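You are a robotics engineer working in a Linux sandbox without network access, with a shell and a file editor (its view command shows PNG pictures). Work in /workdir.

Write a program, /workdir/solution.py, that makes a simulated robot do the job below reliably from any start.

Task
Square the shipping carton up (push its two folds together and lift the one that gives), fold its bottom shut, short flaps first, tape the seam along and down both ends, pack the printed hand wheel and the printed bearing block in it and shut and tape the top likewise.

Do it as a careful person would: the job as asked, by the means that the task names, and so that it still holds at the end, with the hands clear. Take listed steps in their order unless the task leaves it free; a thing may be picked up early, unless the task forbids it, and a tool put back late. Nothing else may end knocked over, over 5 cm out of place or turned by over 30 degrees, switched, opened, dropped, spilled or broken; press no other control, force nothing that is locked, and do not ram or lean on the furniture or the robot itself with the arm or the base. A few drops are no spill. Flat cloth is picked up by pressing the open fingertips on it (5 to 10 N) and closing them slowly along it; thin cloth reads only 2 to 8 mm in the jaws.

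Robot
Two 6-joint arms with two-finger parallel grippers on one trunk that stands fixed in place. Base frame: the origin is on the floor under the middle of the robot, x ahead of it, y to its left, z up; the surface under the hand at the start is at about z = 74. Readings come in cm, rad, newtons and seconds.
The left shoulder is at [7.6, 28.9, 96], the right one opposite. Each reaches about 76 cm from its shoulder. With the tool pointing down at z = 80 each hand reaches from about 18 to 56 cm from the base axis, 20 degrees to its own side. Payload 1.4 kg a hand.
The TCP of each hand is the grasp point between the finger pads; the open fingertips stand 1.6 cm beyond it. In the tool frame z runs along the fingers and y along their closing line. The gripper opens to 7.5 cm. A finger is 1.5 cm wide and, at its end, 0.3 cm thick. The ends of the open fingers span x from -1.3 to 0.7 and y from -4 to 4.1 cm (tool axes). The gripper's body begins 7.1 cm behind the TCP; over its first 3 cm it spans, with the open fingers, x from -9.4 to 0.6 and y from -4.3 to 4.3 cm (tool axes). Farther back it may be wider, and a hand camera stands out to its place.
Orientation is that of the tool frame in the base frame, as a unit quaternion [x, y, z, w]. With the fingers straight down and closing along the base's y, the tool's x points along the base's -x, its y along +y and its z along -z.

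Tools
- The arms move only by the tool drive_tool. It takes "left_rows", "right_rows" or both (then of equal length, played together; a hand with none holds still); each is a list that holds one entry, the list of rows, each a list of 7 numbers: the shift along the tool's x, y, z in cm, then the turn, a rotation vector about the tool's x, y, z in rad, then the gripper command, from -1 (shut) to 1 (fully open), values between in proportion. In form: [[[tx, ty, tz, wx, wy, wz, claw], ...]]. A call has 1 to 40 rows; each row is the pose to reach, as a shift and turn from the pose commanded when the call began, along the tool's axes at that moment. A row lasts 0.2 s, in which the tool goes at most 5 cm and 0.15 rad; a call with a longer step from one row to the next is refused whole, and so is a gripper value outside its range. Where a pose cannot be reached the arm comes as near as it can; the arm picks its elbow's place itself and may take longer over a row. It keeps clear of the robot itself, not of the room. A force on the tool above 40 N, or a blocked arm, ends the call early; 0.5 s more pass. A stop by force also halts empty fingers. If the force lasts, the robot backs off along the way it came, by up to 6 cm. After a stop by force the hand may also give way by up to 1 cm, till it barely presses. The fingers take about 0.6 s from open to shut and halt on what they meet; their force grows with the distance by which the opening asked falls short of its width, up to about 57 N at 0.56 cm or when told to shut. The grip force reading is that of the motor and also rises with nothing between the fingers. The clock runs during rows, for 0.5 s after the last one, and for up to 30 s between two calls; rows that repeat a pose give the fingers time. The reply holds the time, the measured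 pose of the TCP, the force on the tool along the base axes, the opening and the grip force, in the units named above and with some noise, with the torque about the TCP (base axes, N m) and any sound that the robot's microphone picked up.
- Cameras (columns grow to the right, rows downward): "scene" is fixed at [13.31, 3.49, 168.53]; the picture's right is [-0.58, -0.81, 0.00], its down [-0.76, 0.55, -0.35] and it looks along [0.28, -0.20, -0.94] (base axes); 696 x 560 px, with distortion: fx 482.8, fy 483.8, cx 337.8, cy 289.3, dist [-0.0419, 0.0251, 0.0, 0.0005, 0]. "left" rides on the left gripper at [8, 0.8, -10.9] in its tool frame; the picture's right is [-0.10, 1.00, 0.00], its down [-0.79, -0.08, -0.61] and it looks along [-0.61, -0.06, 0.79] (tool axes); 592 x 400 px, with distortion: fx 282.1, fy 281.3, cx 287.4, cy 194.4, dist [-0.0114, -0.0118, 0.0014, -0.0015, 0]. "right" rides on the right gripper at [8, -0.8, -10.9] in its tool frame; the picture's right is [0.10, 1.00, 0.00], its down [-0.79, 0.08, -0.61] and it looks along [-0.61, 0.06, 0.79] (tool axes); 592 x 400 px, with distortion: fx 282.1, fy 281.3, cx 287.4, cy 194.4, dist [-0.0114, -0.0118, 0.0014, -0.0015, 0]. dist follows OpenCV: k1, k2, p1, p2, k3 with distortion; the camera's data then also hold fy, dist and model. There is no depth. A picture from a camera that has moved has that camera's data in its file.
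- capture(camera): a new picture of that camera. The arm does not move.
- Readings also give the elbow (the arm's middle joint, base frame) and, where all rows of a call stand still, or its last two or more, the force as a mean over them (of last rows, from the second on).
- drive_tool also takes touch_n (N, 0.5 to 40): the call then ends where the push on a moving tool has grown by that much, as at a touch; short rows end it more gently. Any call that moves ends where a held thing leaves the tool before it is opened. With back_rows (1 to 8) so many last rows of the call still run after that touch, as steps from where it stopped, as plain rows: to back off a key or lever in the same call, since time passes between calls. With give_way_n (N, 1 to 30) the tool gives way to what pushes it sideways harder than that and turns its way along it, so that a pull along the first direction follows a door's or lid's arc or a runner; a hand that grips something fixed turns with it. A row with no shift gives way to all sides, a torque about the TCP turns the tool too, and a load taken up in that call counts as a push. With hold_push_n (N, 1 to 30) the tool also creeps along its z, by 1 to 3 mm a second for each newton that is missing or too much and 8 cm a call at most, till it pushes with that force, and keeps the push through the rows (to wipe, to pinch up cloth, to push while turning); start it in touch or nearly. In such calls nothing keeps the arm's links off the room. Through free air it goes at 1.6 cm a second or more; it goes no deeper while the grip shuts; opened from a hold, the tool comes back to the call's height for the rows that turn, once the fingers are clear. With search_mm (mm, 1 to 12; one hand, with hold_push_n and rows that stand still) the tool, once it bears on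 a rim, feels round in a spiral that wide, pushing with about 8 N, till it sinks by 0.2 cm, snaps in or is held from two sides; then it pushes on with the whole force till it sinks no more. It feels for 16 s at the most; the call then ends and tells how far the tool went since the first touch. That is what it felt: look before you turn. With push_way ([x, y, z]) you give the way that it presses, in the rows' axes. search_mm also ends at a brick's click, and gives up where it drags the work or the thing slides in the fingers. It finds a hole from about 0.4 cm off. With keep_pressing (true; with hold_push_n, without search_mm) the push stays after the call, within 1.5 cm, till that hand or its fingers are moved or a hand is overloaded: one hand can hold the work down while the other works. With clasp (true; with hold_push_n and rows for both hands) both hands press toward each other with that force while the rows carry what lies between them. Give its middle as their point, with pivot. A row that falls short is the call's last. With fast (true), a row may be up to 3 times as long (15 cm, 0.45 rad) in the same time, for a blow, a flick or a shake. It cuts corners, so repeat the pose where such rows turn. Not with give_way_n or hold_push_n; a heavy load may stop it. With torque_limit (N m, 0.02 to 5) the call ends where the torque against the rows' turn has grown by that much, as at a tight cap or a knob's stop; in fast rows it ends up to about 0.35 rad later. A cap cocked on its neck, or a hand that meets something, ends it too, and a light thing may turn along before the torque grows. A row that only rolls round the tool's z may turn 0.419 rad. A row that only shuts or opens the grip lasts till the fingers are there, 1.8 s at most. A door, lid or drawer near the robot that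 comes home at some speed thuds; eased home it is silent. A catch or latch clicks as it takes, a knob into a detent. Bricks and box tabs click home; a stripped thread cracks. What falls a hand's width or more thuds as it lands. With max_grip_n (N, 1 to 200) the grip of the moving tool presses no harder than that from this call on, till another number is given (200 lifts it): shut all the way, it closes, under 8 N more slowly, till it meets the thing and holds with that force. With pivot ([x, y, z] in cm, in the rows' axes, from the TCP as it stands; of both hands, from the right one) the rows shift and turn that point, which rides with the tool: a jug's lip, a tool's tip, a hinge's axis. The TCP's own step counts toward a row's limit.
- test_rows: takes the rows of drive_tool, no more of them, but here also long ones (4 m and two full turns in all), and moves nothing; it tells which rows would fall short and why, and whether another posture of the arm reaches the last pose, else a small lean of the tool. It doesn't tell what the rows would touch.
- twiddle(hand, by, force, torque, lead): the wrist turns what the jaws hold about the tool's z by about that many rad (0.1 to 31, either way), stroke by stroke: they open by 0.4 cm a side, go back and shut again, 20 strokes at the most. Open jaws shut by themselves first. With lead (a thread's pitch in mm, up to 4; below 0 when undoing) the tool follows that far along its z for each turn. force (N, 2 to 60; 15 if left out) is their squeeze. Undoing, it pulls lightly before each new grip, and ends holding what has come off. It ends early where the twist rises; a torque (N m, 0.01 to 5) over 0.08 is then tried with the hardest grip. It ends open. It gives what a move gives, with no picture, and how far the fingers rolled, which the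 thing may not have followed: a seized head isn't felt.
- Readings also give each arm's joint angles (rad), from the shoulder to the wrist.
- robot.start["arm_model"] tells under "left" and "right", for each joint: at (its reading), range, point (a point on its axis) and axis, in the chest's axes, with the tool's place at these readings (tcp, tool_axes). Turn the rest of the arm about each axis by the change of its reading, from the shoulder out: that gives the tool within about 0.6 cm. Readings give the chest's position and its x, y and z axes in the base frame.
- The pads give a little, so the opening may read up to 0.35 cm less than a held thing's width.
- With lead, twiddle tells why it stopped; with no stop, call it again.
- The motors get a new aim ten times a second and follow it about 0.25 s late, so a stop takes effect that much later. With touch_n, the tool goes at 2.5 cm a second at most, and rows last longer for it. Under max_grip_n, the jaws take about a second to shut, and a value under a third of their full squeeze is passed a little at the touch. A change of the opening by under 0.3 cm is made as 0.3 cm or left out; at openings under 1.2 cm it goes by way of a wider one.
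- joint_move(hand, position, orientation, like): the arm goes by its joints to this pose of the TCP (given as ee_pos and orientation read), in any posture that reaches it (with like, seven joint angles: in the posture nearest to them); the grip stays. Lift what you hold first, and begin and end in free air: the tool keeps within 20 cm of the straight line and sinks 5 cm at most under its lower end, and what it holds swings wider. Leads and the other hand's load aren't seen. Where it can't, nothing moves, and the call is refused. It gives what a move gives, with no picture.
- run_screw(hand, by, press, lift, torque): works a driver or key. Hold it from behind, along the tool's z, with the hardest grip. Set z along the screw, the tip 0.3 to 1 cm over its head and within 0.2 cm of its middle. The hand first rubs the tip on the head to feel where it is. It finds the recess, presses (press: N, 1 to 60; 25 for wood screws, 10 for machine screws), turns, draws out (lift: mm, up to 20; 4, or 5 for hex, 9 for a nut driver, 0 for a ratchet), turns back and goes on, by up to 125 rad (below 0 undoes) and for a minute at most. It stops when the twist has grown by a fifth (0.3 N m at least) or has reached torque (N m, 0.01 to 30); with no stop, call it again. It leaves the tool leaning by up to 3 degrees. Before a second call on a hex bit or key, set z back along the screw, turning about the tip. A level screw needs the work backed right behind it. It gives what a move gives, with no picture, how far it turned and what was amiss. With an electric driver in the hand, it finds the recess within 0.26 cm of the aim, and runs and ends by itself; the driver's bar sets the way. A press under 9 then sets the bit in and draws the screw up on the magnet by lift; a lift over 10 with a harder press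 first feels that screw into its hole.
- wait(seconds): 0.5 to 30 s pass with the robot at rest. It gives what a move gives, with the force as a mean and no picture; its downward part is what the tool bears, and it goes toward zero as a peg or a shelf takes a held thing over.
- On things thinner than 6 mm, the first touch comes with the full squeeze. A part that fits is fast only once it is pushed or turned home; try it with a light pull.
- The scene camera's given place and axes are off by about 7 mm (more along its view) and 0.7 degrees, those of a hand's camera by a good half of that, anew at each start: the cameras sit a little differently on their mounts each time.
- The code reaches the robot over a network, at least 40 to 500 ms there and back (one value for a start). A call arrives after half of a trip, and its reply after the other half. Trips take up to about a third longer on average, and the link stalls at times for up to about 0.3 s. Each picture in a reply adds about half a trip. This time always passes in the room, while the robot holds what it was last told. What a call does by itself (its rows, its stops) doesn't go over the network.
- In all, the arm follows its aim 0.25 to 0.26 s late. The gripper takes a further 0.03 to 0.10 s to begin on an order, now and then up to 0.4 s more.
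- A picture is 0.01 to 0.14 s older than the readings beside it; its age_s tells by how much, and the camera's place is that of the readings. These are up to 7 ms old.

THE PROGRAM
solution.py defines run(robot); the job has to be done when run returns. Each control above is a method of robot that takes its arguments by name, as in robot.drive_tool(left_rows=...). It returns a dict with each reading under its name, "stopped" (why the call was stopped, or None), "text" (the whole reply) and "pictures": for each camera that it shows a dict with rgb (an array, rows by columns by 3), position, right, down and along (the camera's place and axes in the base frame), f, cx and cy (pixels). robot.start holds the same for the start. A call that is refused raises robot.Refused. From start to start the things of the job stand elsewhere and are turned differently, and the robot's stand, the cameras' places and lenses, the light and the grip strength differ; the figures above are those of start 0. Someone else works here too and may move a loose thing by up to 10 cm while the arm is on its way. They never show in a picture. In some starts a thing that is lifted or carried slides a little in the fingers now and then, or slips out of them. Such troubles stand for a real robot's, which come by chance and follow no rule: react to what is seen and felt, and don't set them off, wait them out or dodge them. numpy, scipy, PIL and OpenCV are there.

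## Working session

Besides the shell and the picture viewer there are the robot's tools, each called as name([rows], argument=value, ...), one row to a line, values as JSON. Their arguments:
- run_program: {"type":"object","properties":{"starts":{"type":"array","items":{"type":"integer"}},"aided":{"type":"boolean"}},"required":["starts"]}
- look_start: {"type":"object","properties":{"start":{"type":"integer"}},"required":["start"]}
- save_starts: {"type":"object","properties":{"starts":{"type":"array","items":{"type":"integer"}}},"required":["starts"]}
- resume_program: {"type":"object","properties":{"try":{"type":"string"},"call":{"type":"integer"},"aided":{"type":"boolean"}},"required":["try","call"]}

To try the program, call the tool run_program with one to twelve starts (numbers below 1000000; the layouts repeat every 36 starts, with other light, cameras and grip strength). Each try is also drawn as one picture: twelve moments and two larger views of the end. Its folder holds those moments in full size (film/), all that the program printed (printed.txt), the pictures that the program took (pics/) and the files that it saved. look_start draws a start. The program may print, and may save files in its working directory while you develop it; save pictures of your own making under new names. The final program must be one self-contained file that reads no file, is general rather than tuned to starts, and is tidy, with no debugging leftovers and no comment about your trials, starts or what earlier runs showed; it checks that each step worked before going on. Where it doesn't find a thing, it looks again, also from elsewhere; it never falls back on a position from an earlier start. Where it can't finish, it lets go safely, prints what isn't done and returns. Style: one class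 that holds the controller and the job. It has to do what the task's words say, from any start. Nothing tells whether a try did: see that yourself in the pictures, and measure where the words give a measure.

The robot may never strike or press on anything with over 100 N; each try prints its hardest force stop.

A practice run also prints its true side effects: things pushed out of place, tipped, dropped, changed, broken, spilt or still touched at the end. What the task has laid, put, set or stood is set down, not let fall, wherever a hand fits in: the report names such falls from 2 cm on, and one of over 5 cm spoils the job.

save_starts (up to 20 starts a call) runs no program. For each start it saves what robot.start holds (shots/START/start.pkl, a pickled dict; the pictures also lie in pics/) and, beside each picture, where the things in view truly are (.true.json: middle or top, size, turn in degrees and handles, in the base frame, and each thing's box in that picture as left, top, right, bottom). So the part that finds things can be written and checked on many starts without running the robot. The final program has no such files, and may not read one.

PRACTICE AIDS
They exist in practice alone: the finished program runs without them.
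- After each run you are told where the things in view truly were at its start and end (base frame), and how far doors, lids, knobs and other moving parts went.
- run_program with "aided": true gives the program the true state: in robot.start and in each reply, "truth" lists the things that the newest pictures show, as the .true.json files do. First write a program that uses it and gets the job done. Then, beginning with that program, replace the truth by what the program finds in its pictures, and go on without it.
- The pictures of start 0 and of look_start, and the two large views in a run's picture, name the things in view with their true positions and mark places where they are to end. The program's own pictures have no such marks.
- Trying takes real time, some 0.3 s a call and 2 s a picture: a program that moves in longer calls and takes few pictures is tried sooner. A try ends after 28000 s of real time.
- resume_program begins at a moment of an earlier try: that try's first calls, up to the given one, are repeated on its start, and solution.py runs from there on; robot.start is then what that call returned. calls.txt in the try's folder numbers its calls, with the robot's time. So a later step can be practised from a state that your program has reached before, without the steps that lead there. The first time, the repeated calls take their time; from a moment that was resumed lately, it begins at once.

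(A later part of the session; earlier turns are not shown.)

```bash
cd /workdir && sed -n 1,300p src/4_steps.py
```

```text
    # ---------------------------------------------------------------- the wheel and the block

    def grasps(self, name, thing, most_tilt=50):
        """Poses from which to take a part, the most upright first."""
        found = []
        yaws = [(thing.yaw + flip + skew, abs(skew)) for flip in (0, 180) for skew in (0, -20, 20)]
        for (yaw, skew), pitch, roll, along in product(
                yaws if name == "block" else [(yaw, 0) for yaw in range(-150, 151, 15)],
                (0, 15, -15, 30, -30, 40, 48), (0, 12, -12), (0, -2.2) if name == "block" else (0,)):
            tilt = np.hypot(pitch, roll)
            if tilt <= most_tilt:
                place = thing.centre * V(1, 1, 0) + (TABLE + 0.9 + abs(roll) / 20) * Z
                place = place + along * heading(thing.yaw) * np.sign(cos(yaw - thing.yaw))
                R = Rz(yaw) @ Ry(-pitch) @ Rx(roll) @ DOWN
                place = place + (R[:, 2] * V(1, 1, 0)) * 0.8
                cost = abs(pitch) + 2 * abs(roll) + skew - 8 * along + (name == "wheel") * abs(yaw) / 30
                found.append((cost, (place - R @ TIP, R)))
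        return [pose for _, pose in sorted(found, key=lambda grasp: grasp[0])]

    def best_grasp(self, name, then, most_tilt=50):
        """The hand and the pose for taking a part, such that then(hand, grip) finds a way on; or None."""
        thing, best = self.things[name], (0, None)
        for pose, hand in product(self.grasps(name, thing, most_tilt), HANDS):
            if inverse(hand, pose)[1] > 0.02:
                ease = self.ease(hand, [pose, self.above(pose)], 7.5, (name, "arm"))
                if ease > best[0]:
                    ease = min(ease, then(hand, self.in_hand(thing, pose))[0])
                best = max(best, (ease, (hand, pose)), key=lambda option: option[0])
                if ease >= 0.7:
                    break
        return best[1]

    @staticmethod
    def in_hand(thing, pose):
        """A thing's middle and axes in the tool's axes."""
        return pose[1].T @ (thing.centre - pose[0]), pose[1].T @ Rz(thing.yaw)

    def placing(self, hand, name, grip, spot):
        """Ease and pose for setting a part down at a spot."""
        middle, axes = grip
        radial = azimuth(spot - SHOULDER * V(1, -SIDE[hand], 1)) - azimuth(axes[1]) + 90
        options = []
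        for off in (0, -25, 25, -50, 50):
            R = Rz(radial + off) @ axes.T
            down = (spot + 0.2 * Z - R @ middle, R)
            options.append((self.ease(hand, [down, self.above(down)], 7, (name, "arm")) - abs(off) / 500, down))
        return max(options, key=lambda option: option[0])

    @staticmethod
    def above(pose, height=6):
        return pose[0] + height * unit(Z - pose[1][:, 2]), pose[1]

    def pick(self, name, then, most_tilt=50):
        """Takes a part. Gives the hand and how it holds the part."""
        grasp = self.best_grasp(name, then, most_tilt)
        if grasp is None:
            raise Trouble("the " + name + " is out of reach")
        (hand, pose), planned = grasp, self.things[name]
        self.give_room(hand)
        self.travel({hand: (*self.above(pose), 7.5)})
        thing = self.see_close(hand, name)
        turn = Rz(thing.yaw - planned.yaw)
        pose = (thing.centre + turn @ (pose[0] - planned.centre), turn @ pose[1])
        self.follow({hand: [self.above(pose, 4), pose]}, speed=1.5)
        del self.things[name]
        if self.grip(0, hand, force=25) < 0.6:
            self.follow({hand: [(*pose, 7.5), self.above(pose)]})
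            raise Trouble("the fingers missed the " + name)
        grip = self.in_hand(thing, pose)
        self.load[hand] = np.array([[*grip[0], 1.2]])
        self.put_down[hand] = lambda: self.set_down(hand, name, grip, thing.centre)
        self.follow({hand: [self.above(pose)]})
        return hand, grip

    def free_spot(self, name, outlines, hands):
        """The best place for a part outside these outlines and near to these hands, and how much better it is."""
        spots = np.array([self.things[name].centre] + [
            (x, y, TABLE + SIZE[name][2] / 2) for x in np.arange(self.edge + 3.5, 62, 1)
            for y in np.arange(self.side - 3.5, -35, -1) if x < self.foot(y) - 4 or y > self.leaflet.centre[1] + 28])
        hulls = [cv2.convexHull(np.float32(outline[..., :2]).reshape(-1, 2)) for outline in outlines + [panels(self.carton)]]
        room = np.array([min(-cv2.pointPolygonTest(hull, tuple(spot[:2]), True) for hull in hulls) for spot in spots])
        room -= SIZE[name][0] / 2
        for ball in np.vstack([thing_balls(other, thing) for other, thing in self.things.items() if other != name]):
            room[1:] = np.minimum(room[1:], np.linalg.norm(spots[1:] - ball[:3], axis=1) - ball[3] - 3.5)
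        far = sum(np.maximum(np.hypot(spots[:, 0] - 6, spots[:, 1] - 30 * SIDE[hand]) - 54, 0) for hand in hands)
        brink = np.maximum(5.5 - np.minimum(spots[:, 0] - self.edge, self.side - spots[:, 1]), 0)
        merit = np.minimum(room, 2.5) - 0.25 * (far + np.maximum(29 - spots[:, 0], 0)) - 0.3 * brink
        best = 1 + np.argmax((merit - 0.01 * np.linalg.norm(spots - spots[0], axis=1))[1:])
        return spots[best], merit[best] - merit[0]

    def store(self, name, spot):
        hand, grip = self.pick(name, lambda hand, grip: self.placing(hand, name, grip, spot))
        self.set_down(hand, name, grip, spot)

    def set_down(self, hand, name, grip, spot):
        load, self.load[hand] = self.load[hand], None
        pose = self.placing(hand, name, grip, spot)[1]
        self.load[hand] = load
        self.travel({hand: self.above(pose)}, speed=3)
        self.follow({hand: [pose]}, speed=1.2)
        self.let_go(hand, name)
        self.things[name] = Thing(spot, azimuth(pose[1] @ grip[1][:, 0]))
        self.follow({hand: [self.above(pose)]}, hold=0)

    def let_go(self, hand, name):
        if self.now[hand + "_width"] < 0.6:
            raise Trouble("the " + name + " slipped out")
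        self.grip(min(self.now[hand + "_width"] + 1.6, 7.5), hand)
        self.load[hand] = None
        del self.put_down[hand]

    def clear_away(self, outlines):
        """Moves the parts that lie within these outlines or far off."""
        for name in sorted(set(PARTS) & set(self.things), key=lambda part: -self.things[part].centre[0]):
            spot, gain = self.free_spot(name, outlines, ("left",))
            if gain > 1.3:
                self.store(name, spot)

    def packing(self, hand, name, grip):
        """Ease and poses for setting a part on the carton's floor: the block along one long wall, the wheel along the other."""
        middle, axes = grip
        centre, along = self.carton.centre * V(1, 1, 0), heading(self.long_axis())
        aside = np.cross(Z, along) * (-1 if name == "block" else 1)
        options = []
        for pitch in (0, 8, 15, 20):
            R = leaning(along, pitch)
            tilted = Rot.from_rotvec(np.cross(aside, Z) * np.radians(11)).as_matrix() @ R
            height = TABLE + 2 * BOARD + 0.3 + np.abs((tilted @ axes)[2]) @ SIZE[name] / 2 - (tilted @ middle)[2]
            place = centre + (0.19 * pitch - 0.2) * along
            poses = [(place + (TABLE + 22) * Z, leaning(along, pitch + 12)), (place + (TABLE + 13) * Z, R),
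                     (place + aside * (3.2 if name == "block" else 2.2) + height * Z, tilted)]
            level = np.degrees(np.arccos(min((R @ axes)[2, 2], 1)))
            options.append((self.ease(hand, poses, 3.0, ("carton", "arm", name)) - pitch / 200 - level / 150, poses))
        return max(options, key=lambda option: option[0])

    def pack(self, name):
        def then(hand, grip):
            return self.packing(hand, name, grip)
        if not self.best_grasp(name, then, 33):
            self.store(name, self.free_spot(name, [], HANDS)[0])
        hand, grip = self.pick(name, then, 33)
        poses = then(hand, grip)[1]
        self.travel({hand: poses[0]}, speed=3)
        self.follow({hand: poses[1:]}, speed=1.2)
        if apart(self.reading(hand), poses[2])[0] > 2.5:
            raise Trouble("the " + name + " does not go into the carton")
        self.let_go(hand, name)
        self.packed.add(name)
        self.follow({hand: [poses[1], poses[0]]}, hold=0)
        self.find(name)

    # ---------------------------------------------------------------- the flat carton

    def plan_stands(self):
        """Chooses where the carton stands to be taped, bottom up and top up: a place and a yaw for each."""
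        found, things, self.things = self.carton, self.things, {}
        self.load["right"] = self.gun_load(GUN_HOLD, GUN_GRIP)
        least = min(max(self.gun_pose(self.gun_home, DOWN)[0][1] + 29, -15), self.side - 12)
        for top in (False, True):
            def stand(x, y, yaw):
                self.carton = resting((x, y), Rz(yaw) @ (np.eye(3) if top else BOTTOM_UP), 90, (90, 90, 90 * top, 0))
            options, best = [], (-99, None)
            for x, y, yaw in product(max(self.edge + 11.5, 39) + np.arange(0, 7, 1.5),
                                     np.arange(least, min(6, self.side - 11), 2), range(-40, -10, 3)):
                stand(x, y, yaw)
                q, reach = self.gun_joints(FAR_WAY + NEAR_WAY)
                room = self.clearance("right", q, 2.2, ("carton", "arm")).min()
                options.append((min(room, 12 * reach - 1, 2) - (0.01 if top else 0.1) * y + 0.02 * yaw - 0.05 * x, x, y, yaw))
            for merit, x, y, yaw in sorted(options, reverse=True):
                if merit > best[0]:
                    stand(x, y, yaw)
                    ease = min(self.flap_press()[0], self.anchor_press()[0])
                    stand(x, y, yaw - 5)
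                    ease = min(ease, self.fold_way("left", True)[0] + 0.5) if merit + 2 * ease - 2 > best[0] else ease
                    best = max(best, (merit + 2 * ease - 2, (V(x, y, 0), yaw)), key=lambda option: option[0])
            self.stands[top] = best[1]
        self.carton, self.things, self.load["right"] = found, things, None

    def work_room(self):
        """The outlines that the standing carton takes until the parts are packed."""
        (stand, yaw), place = self.stands[False], self.square_place()
        states = [(place, 90, 45), (place, 90, 90), (place, 61, 140), (self.pack_place(), 0, 90)]
        states += [(place + f * (stand - place), 90 + f * wrap(yaw - 90, 180), 90) for f in (0.25, 0.5, 0.75, 1)]
        return [panels(resting(at, Rz(turn) @ BOTTOM_UP, shear, (0, 0, 0, 0))) for at, turn, shear in states]

    def flat_way(self):
        """Places and yaws through which the flat carton slides to where it can be squared."""
        gun = thing_balls("gun", self.things["gun"])
        start, yaw = self.carton.centre, azimuth(self.carton.axes[:, 2])

        def gun_room(place, turn):
            R = Rz(turn) @ self.fold_grip("right", 0)
            tip = place * V(1, 1, 0) - (LONG + SHORT + 1.5) * heading(turn + 90) + TABLE * Z
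            middles, radii = arm_balls("right", inverse("right", (tip - R @ TIP, R))[0], 0)
            return (np.linalg.norm(middles[:, None] - gun[:, :3], axis=-1) - gun[:, 3] - radii[:, None]).min()
        end = V(min(max(45.5, self.edge + 12), self.foot(V(-30, 0)).min() - 14), min(self.side - 30, -17), start[2])
        while gun_room(end, 0) < 2 and end[1] < self.side - 22.5:
            end[1] += 0.5
        if (abs(yaw) < 7 and -1.5 < start[0] - end[0] < 3.5 and -2 < start[1] - end[1] < 4 and start[1] < self.side - 21.5
                and gun_room(start, yaw) > min(0.5, gun_room(end, 0) - 1)):
            return [(start, yaw)]
        best = (-99, None)
        for bulge in product((0, -3, -6, -9), (0, 3, 6)):
            way = [(start + f * (end - start) + sin(180 * f) * V(*bulge, 0), (1 - f) * yaw) for f in np.linspace(0, 1, 9)]
            room = 2.0
            for place, turn in way[1:-1]:
                box = (place + 2.5 * Z, Rz(turn), V(12.4, 18.3, 3))
                corners = place + V(*product((-12.4, 12.4), (-18.3, 18.3), [0])) @ Rz(turn).T
                room = min(room, (box_distance(gun[:, :3], box) - gun[:, 3]).min(), place[0] - self.edge - 9,
                           (self.foot(corners[:, 1]) - corners[:, 0]).min())
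            best = max(best, (room - 0.1 * np.linalg.norm(bulge), way), key=lambda option: option[0])
        return best[1]

    def make_room(self, way):
        outlines = [panels(resting(place, Rz(yaw) @ LYING, 2, (0, 0, 0, 0))) for place, yaw in way]
        place, yaw = way[-1]
        hand = place + np.array(list(product((-2, 3), (18, 23), [0]))) @ Rz(yaw).T
        self.clear_away(outlines + [hand] + self.work_room())

    def slide_along(self, way):
        """Presses on the flat carton with both hands and slides it through places and yaws."""
        yaw = way[0][1]
        spot = heading(90 - np.clip(yaw / 2, -45, 45)) * (12 if abs(yaw) > 45 else 15)

        def presses(hand, back, tilt):
            tips = np.array([(place + Rz(turn) @ (SIDE[hand] * spot - back * X)) * V(1, 1, 0) for place, turn in way])
            drags = [unit(b - a + 1e-6) for a, b in zip(tips, tips[1:])]
            stops = [(tips[0], 4, 0 * Z), (tips[0], 0.5, 0 * Z), (tips[0], -0.3, -4 * Z),
                     *[(tip + 0.5 * drag, -0.3, 2 * drag - 4 * Z) for tip, drag in zip(tips[1:], drags)],
                     (tips[-1], 0.3, 0 * Z), (tips[-1], 4, 0 * Z)]
            return [(*touching(hand, tip + (TABLE + 0.9 + height) * Z,
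                               leaning(unit(tip - V(6, 30 * SIDE[hand], 0)), tilt), force), 0) for tip, height, force in stops]
        ways = {hand: max([(self.ease(hand, presses(hand, back, tilt), 0) - back / 30 - tilt / 300, presses(hand, back, tilt))
                           for back, tilt in product((0, 4) if abs(yaw) < 45 else (0,), (15, 28, 40))],
                          key=lambda option: option[0])[1] for hand in HANDS}
        self.travel({hand: ways[hand][0] for hand in HANDS})
        self.check_carton()
        self.follow({hand: ways[hand][1:-2] for hand in HANDS}, speed=1.2, hold=2)
        self.follow({hand: ways[hand][-2:] for hand in HANDS}, speed=1.2, hold=0)
        self.carton = resting(way[-1][0], LYING, self.carton.shear, self.carton.flaps)

    def fold_grip(self, hand, yaw, tilt=35):
        """The tool's axes for pushing on a fold of the lying carton."""
        return Rz(yaw) @ Rx(-SIDE[hand] * tilt) @ Ry(-15 * (hand == "right")) @ DOWN

    def at_fold(self, hand, place, force=(0, 0, 0), tilt=35):
        """The command that puts the shut fingertips at a place beside the lying carton."""
        return (*touching(hand, place, self.fold_grip(hand, azimuth(self.carton.axes[:, 2]), tilt), force), 0)

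    def set_on_table(self, hand, place):
        """Lowers the fingertips to a place on the table. Gives the place at which the hand feels it."""
        if not self.touch(hand, self.at_fold(hand, place - 1.5 * Z), 2.8):
            raise Trouble("the " + hand + " hand does not find the table")
        return self.tip(hand)

    def open_up(self):
        way = self.flat_way()
        self.make_room(way)
        if len(way) > 1:
            self.slide_along(way)
        else:
            self.crease_height += self.open_flat(self.crease_height)

    def open_flat(self, height):
        """Pushes the two folds together, lifts the right one and carries it over the top. The right fingertips have
        to meet the fold at the height of its crease: gives how much higher to try next."""
        left, middle = self.carton.axes[:, 0], self.carton.centre * V(1, 1, 0) + TABLE * Z
        places = {hand: middle + SIDE[hand] * (LONG + SHORT + 1.6) * left for hand in HANDS}
        self.travel({hand: self.at_fold(hand, places[hand] + 4.5 * Z) for hand in HANDS})
        self.check_carton()
        corner, fold = (self.set_on_table(hand, places[hand]) for hand in HANDS)
        fold, start = fold + height * Z, fold
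        self.follow({"left": [self.at_fold("left", corner, -3 * Z)], "right": [self.at_fold("right", fold + 0.3 * Z)]})
        for way in np.arange(0.35, 5.5, 0.35):
            self.follow({"right": [self.at_fold("right", fold + way * left)]}, hold=2)
            met = way > 1 and V(*self.now["right_wrist_force"]) @ left < -4
            if met:
                break
            fold[2] += np.clip(start[2] + height - self.tip("right")[2], -0.3, 0.3) * 0.6
        fold, span = self.tip("right"), np.linalg.norm(self.tip("left") - self.tip("right"))

        def arc(angle, force, out=0):
            place = fold + 2 * SHORT * left + (2 * SHORT + out) * (Z * sin(angle) - left * cos(angle))
            return self.at_fold("right", place, force * unit(corner - place))
        if met:
            stops = ((0, 5), (7, 8), (10, 14), (10, 19), (20, 17), (34, 12))
            self.follow({"right": [arc(*stop) for stop in stops],
                         "left": [self.at_fold("left", corner, -3 * Z - 0.6 * force * left) for _, force in stops]}, speed=0.5, hold=2)
        stiff = met and np.linalg.norm(self.tip("left") - self.tip("right")) > span - 1.6
        if not met:
            way = [self.at_fold("right", fold + 4 * Z)]
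        elif stiff:
            self.follow({"right": [arc(20, 8)], "left": [self.at_fold("left", corner, -2 * Z)]}, speed=1, hold=0)
            way = [arc(3, 3), arc(2, 0, 2), arc(15, 0, 3)]
        else:
            self.follow({"right": [arc(45, 6), arc(65, 2), arc(85, 2, -0.8), arc(107, 2, -1.2)],
                         "left": [self.at_fold("left", corner, -2 * Z, tilt) for tilt in (35, 40, 48, 52)]}, speed=1)
            self.wait(25)
            way = [arc(85, 0, -0.8), arc(65, 0), arc(52, 0), arc(47, 0, 4)]
            self.carton = resting(corner - left * (LONG + 4.4), self.carton.axes, 55, self.carton.flaps)
```

```bash
cd /workdir && sed -n 300,345p src/4_steps.py; cat dev/lg.py | head -50; python dev/lg.py 104:116 0 7 n | cut -c1-220 | head -60
```

```text
            self.carton = resting(corner - left * (LONG + 4.4), self.carton.axes, 55, self.carton.flaps)
        self.follow({"right": way}, speed=1, hold=0)
        self.follow({"left": [self.shifted("left", 2 * left + 4 * Z)]}, hold=0)
        return 0.15 if stiff else -0.1 if met else -0.23

    def stand_up(self):
        """Takes the lying carton by the uppermost flap of its near end and stands it on its far end."""
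        carton, options = self.carton, []
        taped = carton.axes[0, 2] < 0
        away = carton.axes[:, 2] * (-1 if taped else 1)
        if taped:
            end, deep, tall, back = self.pack_place(), 2 * LONG, 2 * WALL - 0.4, 0
        else:
            end, deep, tall, back = self.square_place(), 2 * SHORT * sin(carton.shear), FLAP + 2 * WALL, SHORT * cos(carton.shear)
        yaw = azimuth(away)
        for hand, aside, steep, flat in product(HANDS[::-1], (0,) if taped else (0, 2.5, -2.5), (80, 74), (10, 16, 22, 30)):
            def hold(share, tipped, pitch, lift=0.0, width=0.0, out=0.0):
                R = Rz(yaw * (1 - share)) @ Ry(min(pitch, steep)) @ frame(X, SIDE[hand] * Y)
                swing = deep * sin(min(tipped, flat - 10)) * away
                hinge = ((1 - share) * (first + swing) + share * last) * V(1, 1, 0)
                height = TABLE + BOARD / 2 + deep * cos(tipped) + tall * sin(tipped) + lift
                return hinge + height * Z - (4.9 + out) * R[:, 2], R, width
            first = carton.centre + Rz(yaw) @ V(0.4 * taped - WALL, aside - back, 0)
            last = end + V(deep / 2, aside - back, 0)
            sink = 0.4 - 4.9 * sin(flat)
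            way = [hold(0, 0, flat + 14, sink + 3, 7, 5.5), hold(0, 0, flat + 7, sink - 1.8, 7, 5.5), hold(0, 0, flat, sink, 7),
                   hold(0, 0, flat, sink, 2.5), hold(0, flat - 10, flat), hold(0.1, flat - 2, flat), hold(0.35, 36, 40, 0.5), hold(0.55, 52, 55, 1),
                   hold(0.75, 70, 72, 1.5), hold(1, 90, 80, 2.5), hold(1, 90, 80, 1.6)]
            leave = [hold(1, 90, 76, 0, 4.5, 3), hold(1, 90, 66, 0, 4.5, 5.5)]
            options.append((self.ease(hand, way + leave, 4.5) - flat / 100 - abs(aside) / 100, hand, way, leave))
        _, hand, way, leave = max(options, key=lambda option: option[0])
        self.give_room(hand)
        self.travel({hand: way[0]})
        self.check_carton()
        self.follow({hand: way[1:4]}, speed=1.5, hold=0)
        self.follow({hand: way[4:5]}, speed=1, hold=0, max_grip_n=30)
        self.pinch(hand)
        self.follow({hand: way[5:]}, speed=1.2, turn=0.08, hold=2)
        self.grip(4.5, hand)
        self.follow({hand: leave}, speed=1.5, hold=0)
        self.carton = resting(end, Ry(90) @ Rz(-yaw) @ carton.axes, carton.shear, carton.flaps)

    def pinch(self, *hands):
        if self.grip(0, *hands, force=30) < 0.12:
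            self.grip(5, *hands)
            self.follow({hand: [self.above(self.aim[hand])] for hand in hands}, hold=0)
#!/usr/bin/env python3
# lg.py run [start] first last : compact log of steps
import sys,glob,re
a=sys.argv[1:]; r=a[0].split(':'); d=sorted(glob.glob(f"/workdir/runs/{int(r[0]):03d}_start{r[1] if len(r)>1 else '*'}"))[0]
lo,hi=(int(a[1]),int(a[2] if len(a)>2 and a[2].isdigit() else a[1])) if len(a)>1 and a[1].isdigit() else (0,99)
k=-1; last=None; out=[]
for l in open(d+'/log.txt'):
    l=re.sub(r'\s+',' ',l.strip()).replace('[ ','[').replace(' ]',']').replace('drive ','').replace('. ',' ').replace('.]',']')
    m=re.match(r'# STEP (\d+)',l)
    if m: k=int(m[1])
    if not lo<=k<=hi: continue
    if l.startswith('c=['):
        if l!=last and 'n' not in a: out[-1]+='  | '+l[2:].replace('tilt=0 ','').replace('up=','').replace('fl=','').replace('yaw=','y')
        last=l
    elif 'captu' in l: out.append('cap')
    else: out.append(re.sub(r't=\S+ ','',l).replace(' w0.0',''))
for l in out:
    if l=='cap' or ('n' in a and l[0]!='#' and 'STOP' not in l) or ('r' in a and not (l[0]=='#' or 'STOP' in l)) or ('c' in a and l[0]=='#' and 'STEP' not in l): continue
    print(l[:230])
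# STEP 0 find the things call 0
# PLAN edge 29.75 side 15.5 leaflet [75.9 -17.1 74] 4 lens [1.6 -0.6] st 43,-7,-25 47,1,-16
# STEP 1 open the flat carton call 11
# CLOSE wheel [52.5 8.9 75.5] 0 [0.4 -1 0]
# CLOSE block [44.1 2.3 75.7] -53 [0.1 -1.5 0]
# SEEN c=[47.3 -15 74.4] up=+b yaw=0 tilsh=2 fl=0 0 0 0|0 0 0 0 mis0.01 ERR [-0 0.3] 1 sh-0 wheel[0.5 -1.6]
# STEP 2 open the flat carton call 35
# SEEN c=[47.4 -11.8 74.4] up=+b yaw=-1 tilsh=2 fl=0 0 0 0|0 0 0 0 mis0.01 ERR [-0 0.2] 1 sh-0
# STEP 3 open the flat carton call 70
# T3 open the flat carton @72: the wheel was moved open_up>make_room>clear_away>store>pick>see_close
# LOOSE
# SEEN c=[47.4 -11.7 74.4] up=+b yaw=-1 tilsh=2 fl=0 0 0 0|0 0 0 0 mis0.01 ERR [-0.1 0.2] 0 sh-0
# STEP 4 open the flat carton call 75
# CLOSE wheel [44.5 7.7 75.5] 0 [0.3 -1.4 0]
# SEEN c=[47.5 -8.6 74.4] up=+b yaw=-1 tilsh=2 fl=0 0 0 0|0 0 0 0 mis0.01 ERR [-0 0.3] 1 sh-0 wheel[0.8 -1.4]
# STEP 5 open the flat carton call 119
# SEEN c=[46.2 -12.8 74.4] up=+b yaw=-0 tilsh=2 fl=0 0 0 0|0 0 0 0 mis0.01 ERR [0 0.2] 1 sh-0
# STEP 6 open the flat carton call 125
# SEEN c=[46.3 -9.6 74.4] up=+b yaw=-0 tilsh=2 fl=0 0 0 0|0 0 0 0 mis0.01 ERR [0 0.2] 1 sh-0
# STEP 7 open the flat carton call 159
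# SEEN c=[46.4 -5.8 74.4] up=+b yaw=-0 tilsh=2 fl=0 0 0 0|0 0 0 0 mis0.01 ERR [-0 0.3] 1 sh-0
```

```bash
cd /workdir && cat src/2_ctrl.py
```

```text
class Job:
    def __init__(self, robot):
        self.robot, self.now = robot, robot.start
        self.aim = {hand: self.reading(hand) for hand in HANDS}
        self.width, self.adrift = {hand: 7.5 for hand in HANDS}, set()
        self.load = {hand: None for hand in HANDS}  # balls that cover what a hand holds
        self.put_down, self.way_out = {}, {}  # for a hand, how to be rid of what it holds, and how to leave the work
        self.random = np.random.default_rng(0)
        self.heard, self.trouble = "", "none"
        self.eye, self.lens_error = V(*robot.start["pictures"]["scene"]["position"]), np.zeros(4)
        self.backdrop = None  # the scene camera's first view, without the carton
        self.overhead = unit(self.eye - V(43, -8, TABLE))[2] > 0.4  # else only the hands' cameras are of use
        self.edge, self.side = 20.0, 30.0  # the table's near and left edges
        self.leaflet = Thing(V(57, 8, TABLE), 0)  # the middle of its foot
        self.carton, self.seen = None, None  # as it should lie, and as it was last seen
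        self.things, self.gun_home, self.stands = {}, None, {}
        self.packed, self.taped, self.rolled = set(), 0, False  # rolled: taped, but not yet seen to be
        self.tries, self.jammed = Counter(), False
        self.crease_height = 0.8  # of the flat carton's fold, for the fingertips
        self.trim, self.offset = np.zeros(3), np.zeros(3)  # of the roller: command against reading, reading against truth

    # ---------------------------------------------------------------- controller

    def reading(self, hand):
        return V(*self.now[hand + "_ee_pos"]), Rot.from_quat(self.now[hand + "_orientation"]).as_matrix()

    def joints(self, hand):
        """Joint angles, with the give that the motors don't read."""
        read, told = inverse(hand, self.reading(hand))[0], inverse(hand, self.aim[hand])[0]
        return read + FLEX * np.clip(read - told, -0.3, 0.3)

    def pose(self, hand):
        return forward(hand, self.joints(hand))

    def tip(self, hand):
        p, R = self.pose(hand)
        return p + R @ TIP

    def play(self, rows, **options):
        """Drives the hands through rows of (pose, opening)."""
        rows = {hand: [(within_reach(hand, pose), width) for pose, width in row] for hand, row in rows.items()}
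        self.heard = ""
        for first in range(0, max(map(len, rows.values())), 40):
            batch = {hand: rows[hand][first:first + 40] for hand in rows}
            call = {}
            for hand in batch:
                p0, R0 = self.aim[hand]
                call[hand + "_rows"] = [[
                    [*map(float, R0.T @ (p - p0)), *map(float, Rot.from_matrix(R0.T @ R).as_rotvec()),
                     float(np.clip(width / 3.75 - 1, -1, 1))] for (p, R), width in batch[hand]]]
            self.now = self.robot.drive_tool(**call, **options)
            self.heard += "".join(line for line in self.now["text"].split("\n") if "heard" in line)
            stop = self.now["stopped"]
            for hand in batch:
                self.aim[hand], self.width[hand] = batch[hand][-1]
                if hand + " hand out of reach" in self.now["text"]:
                    self.adrift.add(hand)
                    if max(apart(self.reading(hand), self.aim[hand]) / V(4.5, 0.45)) > 1:
                        stop = stop or "the " + hand + " arm was held back"
            if stop:
                self.aim.update({hand: self.reading(hand) for hand in (HANDS if self.now["stopped"] else batch)})
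                loosed = re.search(r"row (\d+) \((\w+) hand\): the held thing left", stop)
                if not loosed or self.load[loosed[2]] is not None or self.width[loosed[2]] < 1:
                    raise Trouble(stop)
                done = first + int(loosed[1]) - 1  # open fingers have only left what they pushed
                self.follow({hand: [(*row[done][0], row[done][1])] for hand, row in rows.items()}, hold=0)
                return self.play({hand: row[done:] for hand, row in rows.items()}, **options)

    def settle(self, hand):
        """Rows count from the last command, which is not known after one fell short: this sets it anew."""
        p, R = self.aim[hand]
        with suppress(self.robot.Refused):
            self.now = self.robot.joint_move(hand=hand, position=p.tolist(), like=list(self.now[hand + "_joint angles"]),
                                             orientation=Rot.from_matrix(R).as_quat().tolist())
            self.adrift.remove(hand)

    def follow(self, ways, speed=2.0, turn=0.11, hold=1, **options):
        """Moves the hands in step along straight lines. A way is a list of poses, each with an opening or without."""
        last = {hand: (*self.aim[hand], self.width[hand]) for hand in ways}
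        rows = {hand: [] for hand in ways}
        for stops in zip(*ways.values()):
            goal = {hand: (*stop, last[hand][2])[:3] for hand, stop in zip(ways, stops)}
            count = max(1, *[int(np.ceil(max(apart(last[hand], goal[hand]) / V(speed, turn)))) for hand in ways])
            for hand, share in product(ways, np.arange(1, count + 1) / count):
                width = last[hand][2] + share * (goal[hand][2] - last[hand][2])
                rows[hand].append((between(last[hand], goal[hand], share), width))
            last = goal
        self.play({hand: row + row[-1:] * hold for hand, row in rows.items()}, **options)

    def touch(self, hand, goal, lead=1.0):
        """Moves a hand toward a goal in short steps. Tells whether it met something after the lead, in which the
        joints' friction builds up."""
        start = self.aim[hand]
        way, length = unit(goal[0] - start[0]), np.linalg.norm(goal[0] - start[0])
        free = None
        for gone in np.arange(lead, length + 0.2, 0.35):
            self.follow({hand: [between(start, goal, gone / length)]}, speed=0.5, hold=2)
            push = -V(*self.now[hand + "_wrist_force"]) @ way
            free = min(push, 4) if free is None else free
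            if push > max(free, 0) + 3.2:
                return True
        return False

    def shifted(self, hand, shift):
        return self.aim[hand][0] + shift, self.aim[hand][1]

    def grip(self, width, *hands, force=200):
        self.play({hand: [(self.aim[hand], width)] * 5 for hand in hands}, max_grip_n=force)
        return min(self.now[hand + "_width"] for hand in hands)

    def wait(self, seconds):
        self.now = self.robot.wait(seconds=seconds)

    # ---------------------------------------------------------------- free moves

    def foot(self, y):
        """How far out the table is free in front of the leaflet."""
        x, middle, _ = self.leaflet.centre
        return x - 1 - sin(self.leaflet.yaw) * np.clip(y - middle, -21, 21)

    def clearance(self, hand, q, width=None, without=(), other=None):
        """Room between an arm at these joint angles and everything else; other is the other arm's joint angles."""
        middles, radii = arm_balls(hand, q, self.width[hand] if width is None else width, self.load[hand])
        x, y, z = np.moveaxis(middles, -1, 0)
        room = [np.where(x > self.edge - radii, z - TABLE, 99),
                np.max([(self.foot(y) - x) * cos(LEAN) + (z - TABLE) * sin(LEAN), z - 101, y - self.leaflet.centre[1] - 22], 0),
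                np.where(np.arange(len(radii)) < 4, 99, box_distance(middles, TRUNK)),
                np.linalg.norm(middles[..., :2] - POST, axis=-1) - POST_RADIUS]
        if self.carton and "carton" not in without:
            room.append(box_distance(middles, carton_box(self.carton)))
        balls = [thing_balls(name, thing) for name, thing in self.things.items() if name not in without]
        for ball in balls:
            room.append((np.linalg.norm(middles[..., None, :] - ball[:, :3], axis=-1) - ball[:, 3]).min(-1))
        if "arm" not in without:
            second = OTHER[hand]
            there, sizes = arm_balls(second, self.joints(second) if other is None else other, self.width[second],
                                     self.load[second])
            room.append((np.linalg.norm(middles[..., None, :] - there[..., None, :, :], axis=-1) - sizes).min(-1) - 1)
        body = np.linalg.norm(middles[..., None, 12:, :] - middles[..., :6, None, :], axis=-1) - radii[:6, None]
        stretch = (middles[..., 10, 0] - 6) * np.cos(q[..., 0]) - (SIDE[hand] * middles[..., 10, 1] - 30) * np.sin(q[..., 0])
        return np.min([(np.min(room, 0) - radii).min(-1), (body - radii[12:]).min((-1, -2)) + 1.5, stretch - 8], 0)

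    def route(self, hand, start, goal, other):
        """Joint angles from start to goal, closely spaced: a straight line, bowed so that it keeps clear of everything."""
        ends = self.clearance(hand, np.array([start, goal]), other=other) - 0.2

        def path(bows, step):
            share = np.linspace(0, 1, int(np.abs(goal - start).max() / step) + 8)[:, None]
            return start + share * (goal - start) + np.sin(np.pi * share * V(1, 2)) @ np.reshape(bows, (-1, 2, 6))

        def lack(q, margin, growth):
            need = np.min([room + growth * np.abs(q - end).max(-1) for room, end in zip(ends, (start, goal))], 0)
            beyond = np.maximum(LOW + 0.01 - q, q - HIGH + 0.01).max(-1)
            return np.maximum(np.minimum(need, margin) - self.clearance(hand, q, other=other), 0) + 30 * np.maximum(beyond, 0)

        def cost(bows):
            q = path(bows, 0.12)
            middles = arm_balls(hand, q, self.width[hand], self.load[hand])[0][..., 12:, :]
            length = np.linalg.norm(np.diff(middles, axis=1), axis=-1).sum(1).mean(-1)
            return length + 0.5 * middles[..., -1, 2].max(1) + 8 * (lack(q, 3, 15) ** 2).sum(1)

        def slope(bows):
            costs = cost(bows + np.vstack([np.zeros(12), 0.005 * np.eye(12)]))
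            return costs[0], (costs[1:] - costs[0]) / 0.005
        if lack(path(np.zeros(12), 0.04), 3, 15).max() < 0.3:
            return path(np.zeros(12), 0.04)[0]
        for spread, margin in ((0, 2), (0.2, 2), (0.35, 1.2), (0.5, 1.2), (0.35, 0.3), (0.7, 0.3), (0.7, 0)):
            tries = self.random.normal(0, spread, (60 if spread else 1, 12)) * np.repeat((1, 0.4), 6)
            bows = minimize(slope, tries[np.argmin(cost(tries))], jac=True, method="L-BFGS-B", options={"maxfun": 25}).x
            if lack(path(bows, 0.04), margin, 3 * margin).max() < 0.3:
                return np.clip(path(bows, 0.04)[0], LOW, HIGH)
        raise Trouble("there is no free way for the " + hand + " arm")

    def travel(self, goals, speed=4.0):
        """Takes the hands through free air to their goals: poses, each with an opening or without."""
        if any(inverse(hand, goal)[1] < 0 for hand, goal in goals.items()):
            raise Trouble("a pose is out of reach")
        at = {hand: np.clip(inverse(hand, self.aim[hand])[0], LOW + 0.01, HIGH - 0.01) for hand in HANDS}
        ends = {hand: inverse(hand, goal)[0] for hand, goal in goals.items()}
        order = sorted(goals, key=lambda hand: -min(3, self.clearance(hand, ends[hand], other=at[OTHER[hand]])))
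        rows, steps = {}, {}
        for hand in order:
            q = self.route(hand, at[hand], ends[hand], at[OTHER[hand]])
            at[hand] = ends[hand]
            poses = list(zip(*forward(hand, q)))
            effort = np.cumsum([0] + [max(apart(a, b) / V(speed, speed / 32)) + 1e-9 for a, b in zip(poses, poses[1:])])
            marks = np.linspace(0, effort[-1], int(effort[-1]) + 2)[1:]
            steps[hand] = np.column_stack([np.interp(marks, effort, joint) for joint in q.T])
        count = max(map(len, steps.values()))
        padded = {hand: np.vstack([q] + [q[-1:]] * (count - len(q))) for hand, q in steps.items()}
        together = len(goals) == 2 and self.clearance("left", padded["left"], other=padded["right"]).min() >= min(
            2, self.clearance("left", padded["left"][[0, -1]], other=padded["right"][[0, -1]]).min() - 0.3)
        for hand in order:
            rows[hand] = [(pose, self.width[hand]) for pose in zip(*forward(hand, (padded if together else steps)[hand]))]
            rows[hand] += [(rows[hand][-1][0], (*goals[hand], self.width[hand])[2])]
        for group in [order] if together else [[hand] for hand in order]:
            self.play({hand: rows[hand] for hand in group})
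        for hand in sorted(self.adrift & set(goals)):
            self.settle(hand)

    def ease(self, hand, poses, width=None, without=("carton", "arm")):
        """How well an arm gets to these poses: at 1 it has room to spare, under 0 it can't."""
        solved = [inverse(hand, pose) for pose in poses]
        reach = min(room for _, room in solved) / 0.15
        if reach < 0:
            return reach - 1
        return min(reach, (self.clearance(hand, np.array([q for q, _ in solved]), width, without).min() + 0.8) / 0.8, 1)

    def best_pair(self, options, width):
        """Of several ways for each hand, the two that the arms can best go at the same time."""
        rated = [[(self.ease(hand, way, width), way, arm_balls(hand, [inverse(hand, pose)[0] for pose in way], width)[0][:, :16])
                  for way in options[hand]] for hand in HANDS]

        def merit(pair):
            (ease, _, left), (other_ease, _, right) = pair
            room = (np.linalg.norm(left[:, :, None] - right[:, None], axis=-1) - RADII[:16, None] - RADII[:16]).min()
            return 2 * min(ease, other_ease, room / 2 - 0.5) + 0.1 * (ease + other_ease)
        return {hand: way for hand, (_, way, _) in zip(HANDS, max(product(*rated), key=merit))}

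    def give_room(self, hand):
        """Takes the other arm out of this one's way."""
        other = OTHER[hand]
        if SIDE[other] * self.aim[other][0][1] < 35:
            self.travel({other: (V(30, 48 * SIDE[other], 97), Rz(35 * SIDE[other]) @ DOWN)})

    def withdraw(self, hand):
        """Draws a hand straight back from what it touches. Fingers leave the way they point, or upward."""
        if hand in self.way_out:
            self.way_out.pop(hand)()
        if self.clearance(hand, self.joints(hand)) > 3:
            return
        p, R = self.reading(hand)
        self.follow({hand: [(p, R)]}, hold=0)
        if self.load[hand] is None and self.now[hand + "_grasp_force"] > 5 and self.now[hand + "_width"] > 0.1:
            self.grip(4, hand)
        ways = [unit(up * Z - R[:, 2]) for up in (0, 0.5, 1, 3)]
        if self.load[hand] is not None and len(self.load[hand]) > 1:
            ways = [Z] + [unit(heading(angle) + up * Z) for angle in range(0, 360, 45) for up in (0.2, 1)]
        options = []
        for way, length in product(ways, (4, 8, 12, 17)):
            solved = [inverse(hand, (p + share * length * way, R)) for share in (0.3, 0.6, 1)]
            if min(reach for _, reach in solved) > 0:
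                room = np.minimum(self.clearance(hand, np.array([q for q, _ in solved])), 3.5)
                options.append((room @ (0.1, 0.1, 1) - length / 30, (p + length * way, R)))
        if options:
            self.follow({hand: [max(options, key=lambda option: option[0])[1]]}, speed=1.2)
```

```bash
cd /workdir && python dev/lg.py 104:116 2 2 | cut -c1-250 | head -50; ls runs | grep ^104; ls runs/104_start116 | head -30
```

```text
# STEP 2 open the flat carton call 35
[36] l8 [47.2 6 80] F[-2.3 0.8 1.5] r8 [47 -35.8 80] F[-0.3 0.2 1.2]  | [47.3 -15.2 74.7] +b y-1 sh=2 0 0 0 -|0 0 0 -
[38] l8 [47.4 5.8 77.1] F[-2.6 0.7 0.7]
[39] l3 [47.3 5.9 76.8] F[0.5 0.2 1]
[40] l3 [47.3 5.9 76.3] F[0.1 0.4 0.9]
[41] l3 [47.3 5.9 76.1] F[0 0.5 1.4]
[42] l3 [47.3 5.9 75.8] F[-3.1 0.5 2.2]
[43] l3 [47.2 5.8 75.8] F[-3.4 1.5 5.5]
[44] r8 [47 -35.8 77] F[-1.7 0.4 0.1]
[45] r3 [47 -35.8 76.8] F[-0.1 0.9 1.2]
[46] r3 [46.8 -35.8 76.3] F[-0.4 0.9 0.5]
[47] r3 [46.9 -35.8 76] F[-2.6 0.5 0.5]
[48] r3 [47 -35.8 75.7] F[-0.6 1.1 1]
[49] r3 [46.9 -35.8 75.3] F[1.8 -1.8 2.9]
[50] r3 [46.9 -35.7 75.3] F[-2.1 -0.7 5.4]
[51] l2 [47.2 5.8 75.8] F[6.2 -0.5 1.1] r2 [46.9 -35.5 76.3] F[2.1 -0.7 -0.7]
[52] r3 [47 -35.2 76.2] F[-0.6 -0.3 1.8]
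[53] r3 [47 -34.8 76] F[1.8 -0.8 -1]
[54] r3 [46.9 -34.4 76.2] F[0.8 0 -0.5]
[55] r3 [46.9 -34.2 76.3] F[2.3 -1.2 -0.6]
[56] r3 [46.9 -33.8 76.2] F[1.7 -1.7 -1]
[57] r3 [47 -33.6 76.3] F[2.3 -1.4 -0.6]  | [47.3 -14.9 74.7] +b y-1 sh=2 0 0 0 -|0 0 0 -
[58] r3 [46.9 -33.2 76.3] F[3.2 -0.8 -0.6]  | [47.3 -14.6 74.7] +b y-1 sh=2 0 0 0 -|0 0 0 -
[59] r3 [46.9 -32.9 76.2] F[2.9 -1.3 -0.9]  | [47.3 -14.2 74.7] +b y-1 sh=2 0 0 0 -|0 0 0 -
[60] r3 [46.8 -32.4 76.1] F[1.6 -1.3 -0.5]  | [47.3 -13.8 74.7] +b y-1 sh=2 0 0 0 -|0 0 0 -
[61] r3 [46.9 -32 76.2] F[0.8 -1.4 -0.5]  | [47.3 -13.4 74.7] +b y-1 sh=2 0 0 0 -|0 0 0 -
[62] r3 [46.9 -31.7 76.2] F[1.8 -1.8 -1.3]  | [47.4 -13.1 74.7] +b y-1 sh=2 0 0 0 -|0 0 0 -
[63] r3 [46.9 -31.4 76.2] F[1.8 -1.1 -1.8]  | [47.4 -12.8 74.7] +b y-1 sh=2 0 0 0 -|0 0 0 -
[64] r3 [46.9 -31.1 76.2] F[1.6 -2.3 -0.6]  | [47.4 -12.4 74.7] +b y-1 sh=2 0 0 0 -|0 0 0 -
[65] r3 [46.9 -30.7 76.2] F[1.8 -1.7 -1.9]  | [47.4 -12.1 74.7] +b y-2 sh=2 0 0 0 -|0 0 0 -
[66] r3 [47 -30.6 76.2] F[2.1 -2.6 -0.8]  | [47.4 -12 74.7] +b y-1 sh=2 0 0 0 -|0 0 0 -
[67] r4 [47 -30.7 79.8] F[-0.1 -0.3 -0.5]
[68] l3 [47.1 8 79.2] F[3.9 -1.8 -0.6]
[69] r7 [46.7 -41 97.9] F[-1.8 0.9 -2.2]
# SEEN c=[47.4 -11.8 74.4] up=+b yaw=-1 tilsh=2 fl=0 0 0 0|0 0 0 0 mis0.01 ERR [-0 0.2] 1 sh-0
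104_start112
104_start113
104_start114
104_start115
104_start116
104_start117
104_start118
104_start119
104_start120
104_start121
104_start122
104_start123
calls.txt
cap002_scene.pkl
cap005_scene.pkl
cap008_scene.pkl
cap010_scene.pkl
cap011_scene.pkl
cap013_left.pkl
cap022_left.pkl
cap031_scene.pkl
cap035_scene.pkl
cap037_scene.pkl
cap070_scene.pkl
cap072_left.pkl
cap075_scene.pkl
cap077_left.pkl
cap086_scene.pkl
cap119_scene.pkl
cap121_scene.pkl
cap125_scene.pkl
cap127_scene.pkl
cap159_scene.pkl
cap161_scene.pkl
cap195_scene.pkl
cap197_scene.pkl
cap201_scene.pkl
cap203_scene.pkl
cap236_scene.pkl
cap238_scene.pkl
cap242_scene.pkl
cap244_scene.pkl
```

```bash
cd /workdir && python dev/lg.py 104:116 4 14 | grep -E "^#|l3|l2|l8" | cut -c1-110 | head -90
```

```text
# STEP 4 open the flat carton call 75
# CLOSE wheel [44.5 7.7 75.5] 0 [0.3 -1.4 0]
[84] l3 [55.3 12.2 82.5] F[5.4 -2.2 0.8] w6.6
[87] l8 [47.6 9.2 77] F[-0.7 -0.4 1.1]
[88] l3 [47.6 9.3 76.6] F[0.1 -0.3 0.6]
[89] l3 [47.6 9.2 76.3] F[-2.2 -0.5 0.1]
[90] l3 [47.7 9.2 75.9] F[0 0.5 1.5]
[91] l3 [47.7 9.2 75.7] F[-2.3 0.4 2.2]
[92] l3 [47.6 9.1 75.6] F[0.3 1.1 5.2]
[100] l2 [47.6 9.2 75.6] F[-2 0.6 5] r2 [46.7 -32.1 76.1] F[2.6 -1.2 -1.1]
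[117] l3 [47.7 11.4 79] F[4.1 -1.4 -1.9]
# SEEN c=[47.5 -8.6 74.4] up=+b yaw=-1 tilsh=2 fl=0 0 0 0|0 0 0 0 mis0.01 ERR [-0 0.3] 1 sh-0 wheel[0.8 -1.4]
# STEP 5 open the flat carton call 119
# SEEN c=[46.2 -12.8 74.4] up=+b yaw=-0 tilsh=2 fl=0 0 0 0|0 0 0 0 mis0.01 ERR [0 0.2] 1 sh-0
# STEP 6 open the flat carton call 125
[128] l8 [46.1 8.1 77.1] F[-1.1 0 0.1]
[129] l3 [46.1 8.1 76.8] F[-0.7 0.2 1.4]
[130] l3 [46 8.2 76.3] F[1.2 -0.3 -0.3]
[131] l3 [46.1 8.2 76] F[1.2 -0.4 -0.2]
[132] l3 [46.1 8.1 75.7] F[-2.1 0.1 3.5]
[140] l2 [46.1 8.1 75.7] F[2.9 -0.7 3.7] r2 [45.8 -33.4 76] F[0.7 -1.5 -1.1]
[157] l3 [46.1 10.5 79.2] F[1.7 0.5 -0.8]
# SEEN c=[46.3 -9.6 74.4] up=+b yaw=-0 tilsh=2 fl=0 0 0 0|0 0 0 0 mis0.01 ERR [0 0.2] 1 sh-0
# STEP 7 open the flat carton call 159
[162] l8 [46.3 11.2 77] F[-1.4 -0.1 1.1]
[163] l3 [46.4 11.2 76.8] F[-3.1 -0.1 1]
[164] l3 [46.4 11.2 76.5] F[1.1 -1.3 1]
[165] l3 [46.3 11.2 76.2] F[-2.4 -1.4 0.7]
[166] l3 [46.4 11.2 75.7] F[-0.5 0.8 1.3]
[167] l3 [46.3 11.1 75.5] F[-3.9 1.5 4.5]
[175] l2 [46.2 11.1 75.5] F[2.6 1.2 3.6] r2 [46.1 -30.3 75.7] F[1.6 -0.9 -1.3]
[191] l30 [46.3 11.6 75.6] F[3.1 13.3 7] r30 [46.2 -23 83.7] F[2.9 -17.2 3.6]  | [46.6 -5.4 79] +b y-0 tilt=14
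[194] l3 [46.3 13.4 79] F[0.2 -1 -2.1]
# SEEN c=[46.4 -5.8 74.4] up=+b yaw=-0 tilsh=2 fl=0 0 0 0|0 0 0 0 mis0.01 ERR [-0 0.3] 1 sh-0
# STEP 8 open the flat carton call 195
# SEEN c=[46.4 -12.6 74.4] up=+b yaw=0 tilsh=2 fl=0 0 0 0|0 0 0 0 mis0.01 ERR [-0 0.2] 1 sh-0
# STEP 9 open the flat carton call 201
[202] l8 [46.3 8.2 79.7] F[1.7 -1 0.9] r8 [46.3 -33.4 79.8] F[-2.6 0.2 0.9]  | [46.4 -12.9 74.7] +b y-0 sh=2 0
[204] l8 [46.3 8.3 77.1] F[0.5 -0.2 0.3]
[205] l3 [46.3 8.3 76.7] F[-0.7 0 1.3]
[206] l3 [46.3 8.3 76.3] F[-1.4 0.5 0.3]
[207] l3 [46.3 8.3 75.9] F[-2.3 0 0.9]
[208] l3 [46.2 8.2 75.8] F[-1.4 0.1 1.1]
[209] l3 [46.2 8.1 75.7] F[-3.8 1.3 4.9]
[217] l2 [46.2 8.2 75.7] F[1.2 1.1 3.1] r2 [46.3 -33 75.8] F[2.2 -0.7 -1.6]
[234] l3 [46.2 10.5 79.1] F[-1.2 -0.4 -0.2]
# SEEN c=[46.4 -9.5 74.4] up=+b yaw=0 tilsh=2 fl=0 0 0 0|0 0 0 0 mis0.01 ERR [-0 0.3] 1 sh-0
# STEP 10 open the flat carton call 236
[237] l8 [46.1 5.9 80.5] F[1.1 -0.9 -0.2] r8 [46.1 -24.6 80.4] F[-0.3 0 1.3]
# SEEN c=[46.2 -12.6 74.4] up=+b yaw=1 tilsh=2 fl=0 0 0 0|0 0 0 0 mis0.01 ERR [-0 0.2] 1 sh-0
# STEP 11 open the flat carton call 242
[243] l8 [45.9 8.4 79.7] F[-1 1.2 0] r8 [46.3 -33.4 79.8] F[-3.5 2.4 1]
[245] l8 [45.8 8.3 77.1] F[0.3 -0.3 0.1]
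[246] l3 [45.8 8.3 76.7] F[0.6 -0.1 0.6]
[247] l3 [45.8 8.3 76.4] F[-0.2 0.1 0.4]
[248] l3 [45.8 8.2 76] F[-1.2 0.4 1.1]
[249] l3 [45.8 8.3 75.7] F[-2.8 1.5 2.2]
[250] l3 [45.8 8.2 75.7] F[0.3 2.3 6.8]
[258] l2 [45.8 8.2 75.7] F[4 1.1 4.4] r2 [46.4 -33.2 75.6] F[-2.4 0.5 0]
[262] l31 [46.2 6.6 76.5] F[1.1 -0.3 0.8] r31 [45.2 -26.5 85.5] F[0.1 -0.1 -1.3]  | [46.2 -12 74.7] +b y0 sh=2
[263] l21 [46.2 8.3 76] F[-3.3 -0.3 10.9] r21 [46.1 -12.5 88.9] F[-0.1 -0.4 1.1]
[266] l3 [45.8 10.7 79] F[1.9 -0.3 -1.7]
# SEEN c=[46.2 -11.9 74.8] up=+b yaw=0 tilsh=4 fl=0 0 0 0|0 0 0 0 mis0.03 ERR [0 0] 0 sh2
# STEP 12 open the flat carton call 267
[270] l8 [46.1 8.8 77.2] F[-1.3 0.5 0.4]
[271] l3 [46.2 8.8 76.8] F[-1.9 -0.5 1.3]
[272] l3 [46.1 8.8 76.4] F[-2.2 0.1 0.5]
[273] l3 [46.1 8.8 76.1] F[0.3 -0.3 0.4]
[274] l3 [46.1 8.8 75.7] F[0.2 -0.4 0.2]
[275] l3 [46 8.8 75.6] F[1.6 1.4 5.9]
[282] l2 [46 8.8 75.6] F[2.2 1.7 5.4] r2 [46.5 -32.8 75.5] F[-2.9 0 1.8]
[286] l30 [46.1 7.1 76.2] F[2.4 -0.2 -1.1] r30 [45.2 -26.4 85.5] F[0.4 -0.8 -1.1]  | [46.2 -11.9 74.7] +b y0 s
[287] l21 [46.4 8.8 75.8] F[-5.5 1.5 9.1] r21 [46.5 -12.6 88.8] F[2.1 0.6 -0.3]
[290] l3 [45.9 11.2 79] F[4.2 0.2 -1.7]
# SEEN c=[46 -11.7 74.6] up=+b yaw=0 tilsh=3 fl=0 0 0 0|0 0 0 0 mis0.02 ERR [-0.2 0.2] 0 sh1 wheel[-1.5 0.5]
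# STEP 13 open the flat carton call 291
[294] l8 [46 9.2 77] F[-1.1 0.4 0.6]
[295] l3 [46 9.2 76.7] F[-0.4 -0.2 0.3]
[296] l3 [46 9.2 76.4] F[-1.6 -0.5 0.9]
[297] l3 [46 9.2 75.9] F[-2.5 1.2 0.3]
[298] l3 [45.9 9.2 75.7] F[0.1 0.7 2.3]
[299] l3 [45.9 9.1 75.6] F[-2.8 0.3 4.2]
[306] l2 [45.9 9.2 75.6] F[4 -0.9 3.3] r2 [46.1 -32.2 75.4] F[-1.4 1 1]
[310] l31 [46.1 7.5 76.4] F[2.3 -0.3 0.2] r31 [44.9 -26 85.6] F[1.1 0 -0.6]  | [46.1 -11.3 74.7] +b y-0 sh=2 0
[311] l21 [45.7 9.6 75.2] F[-3.8 0 5.5] r21 [46.2 -12.1 88.9] F[-1 -0.8 0.4]
[314] l3 [45.8 11.9 78.8] F[2.2 -0.3 -0.9]
# SEEN c=[46.2 -11.3 74.4] up=+b yaw=0 tilsh=2 fl=0 0 0 0|0 0 0 0 mis0.02 ERR [0 0] 1 sh-0 wheel[-1.7 0.8]
# STEP 14 open the flat carton call 315
[318] l8 [46.1 9.5 77.1] F[0.3 0.3 1.5]
[319] l3 [46 9.5 76.7] F[-0.4 -0.4 1.1]
```

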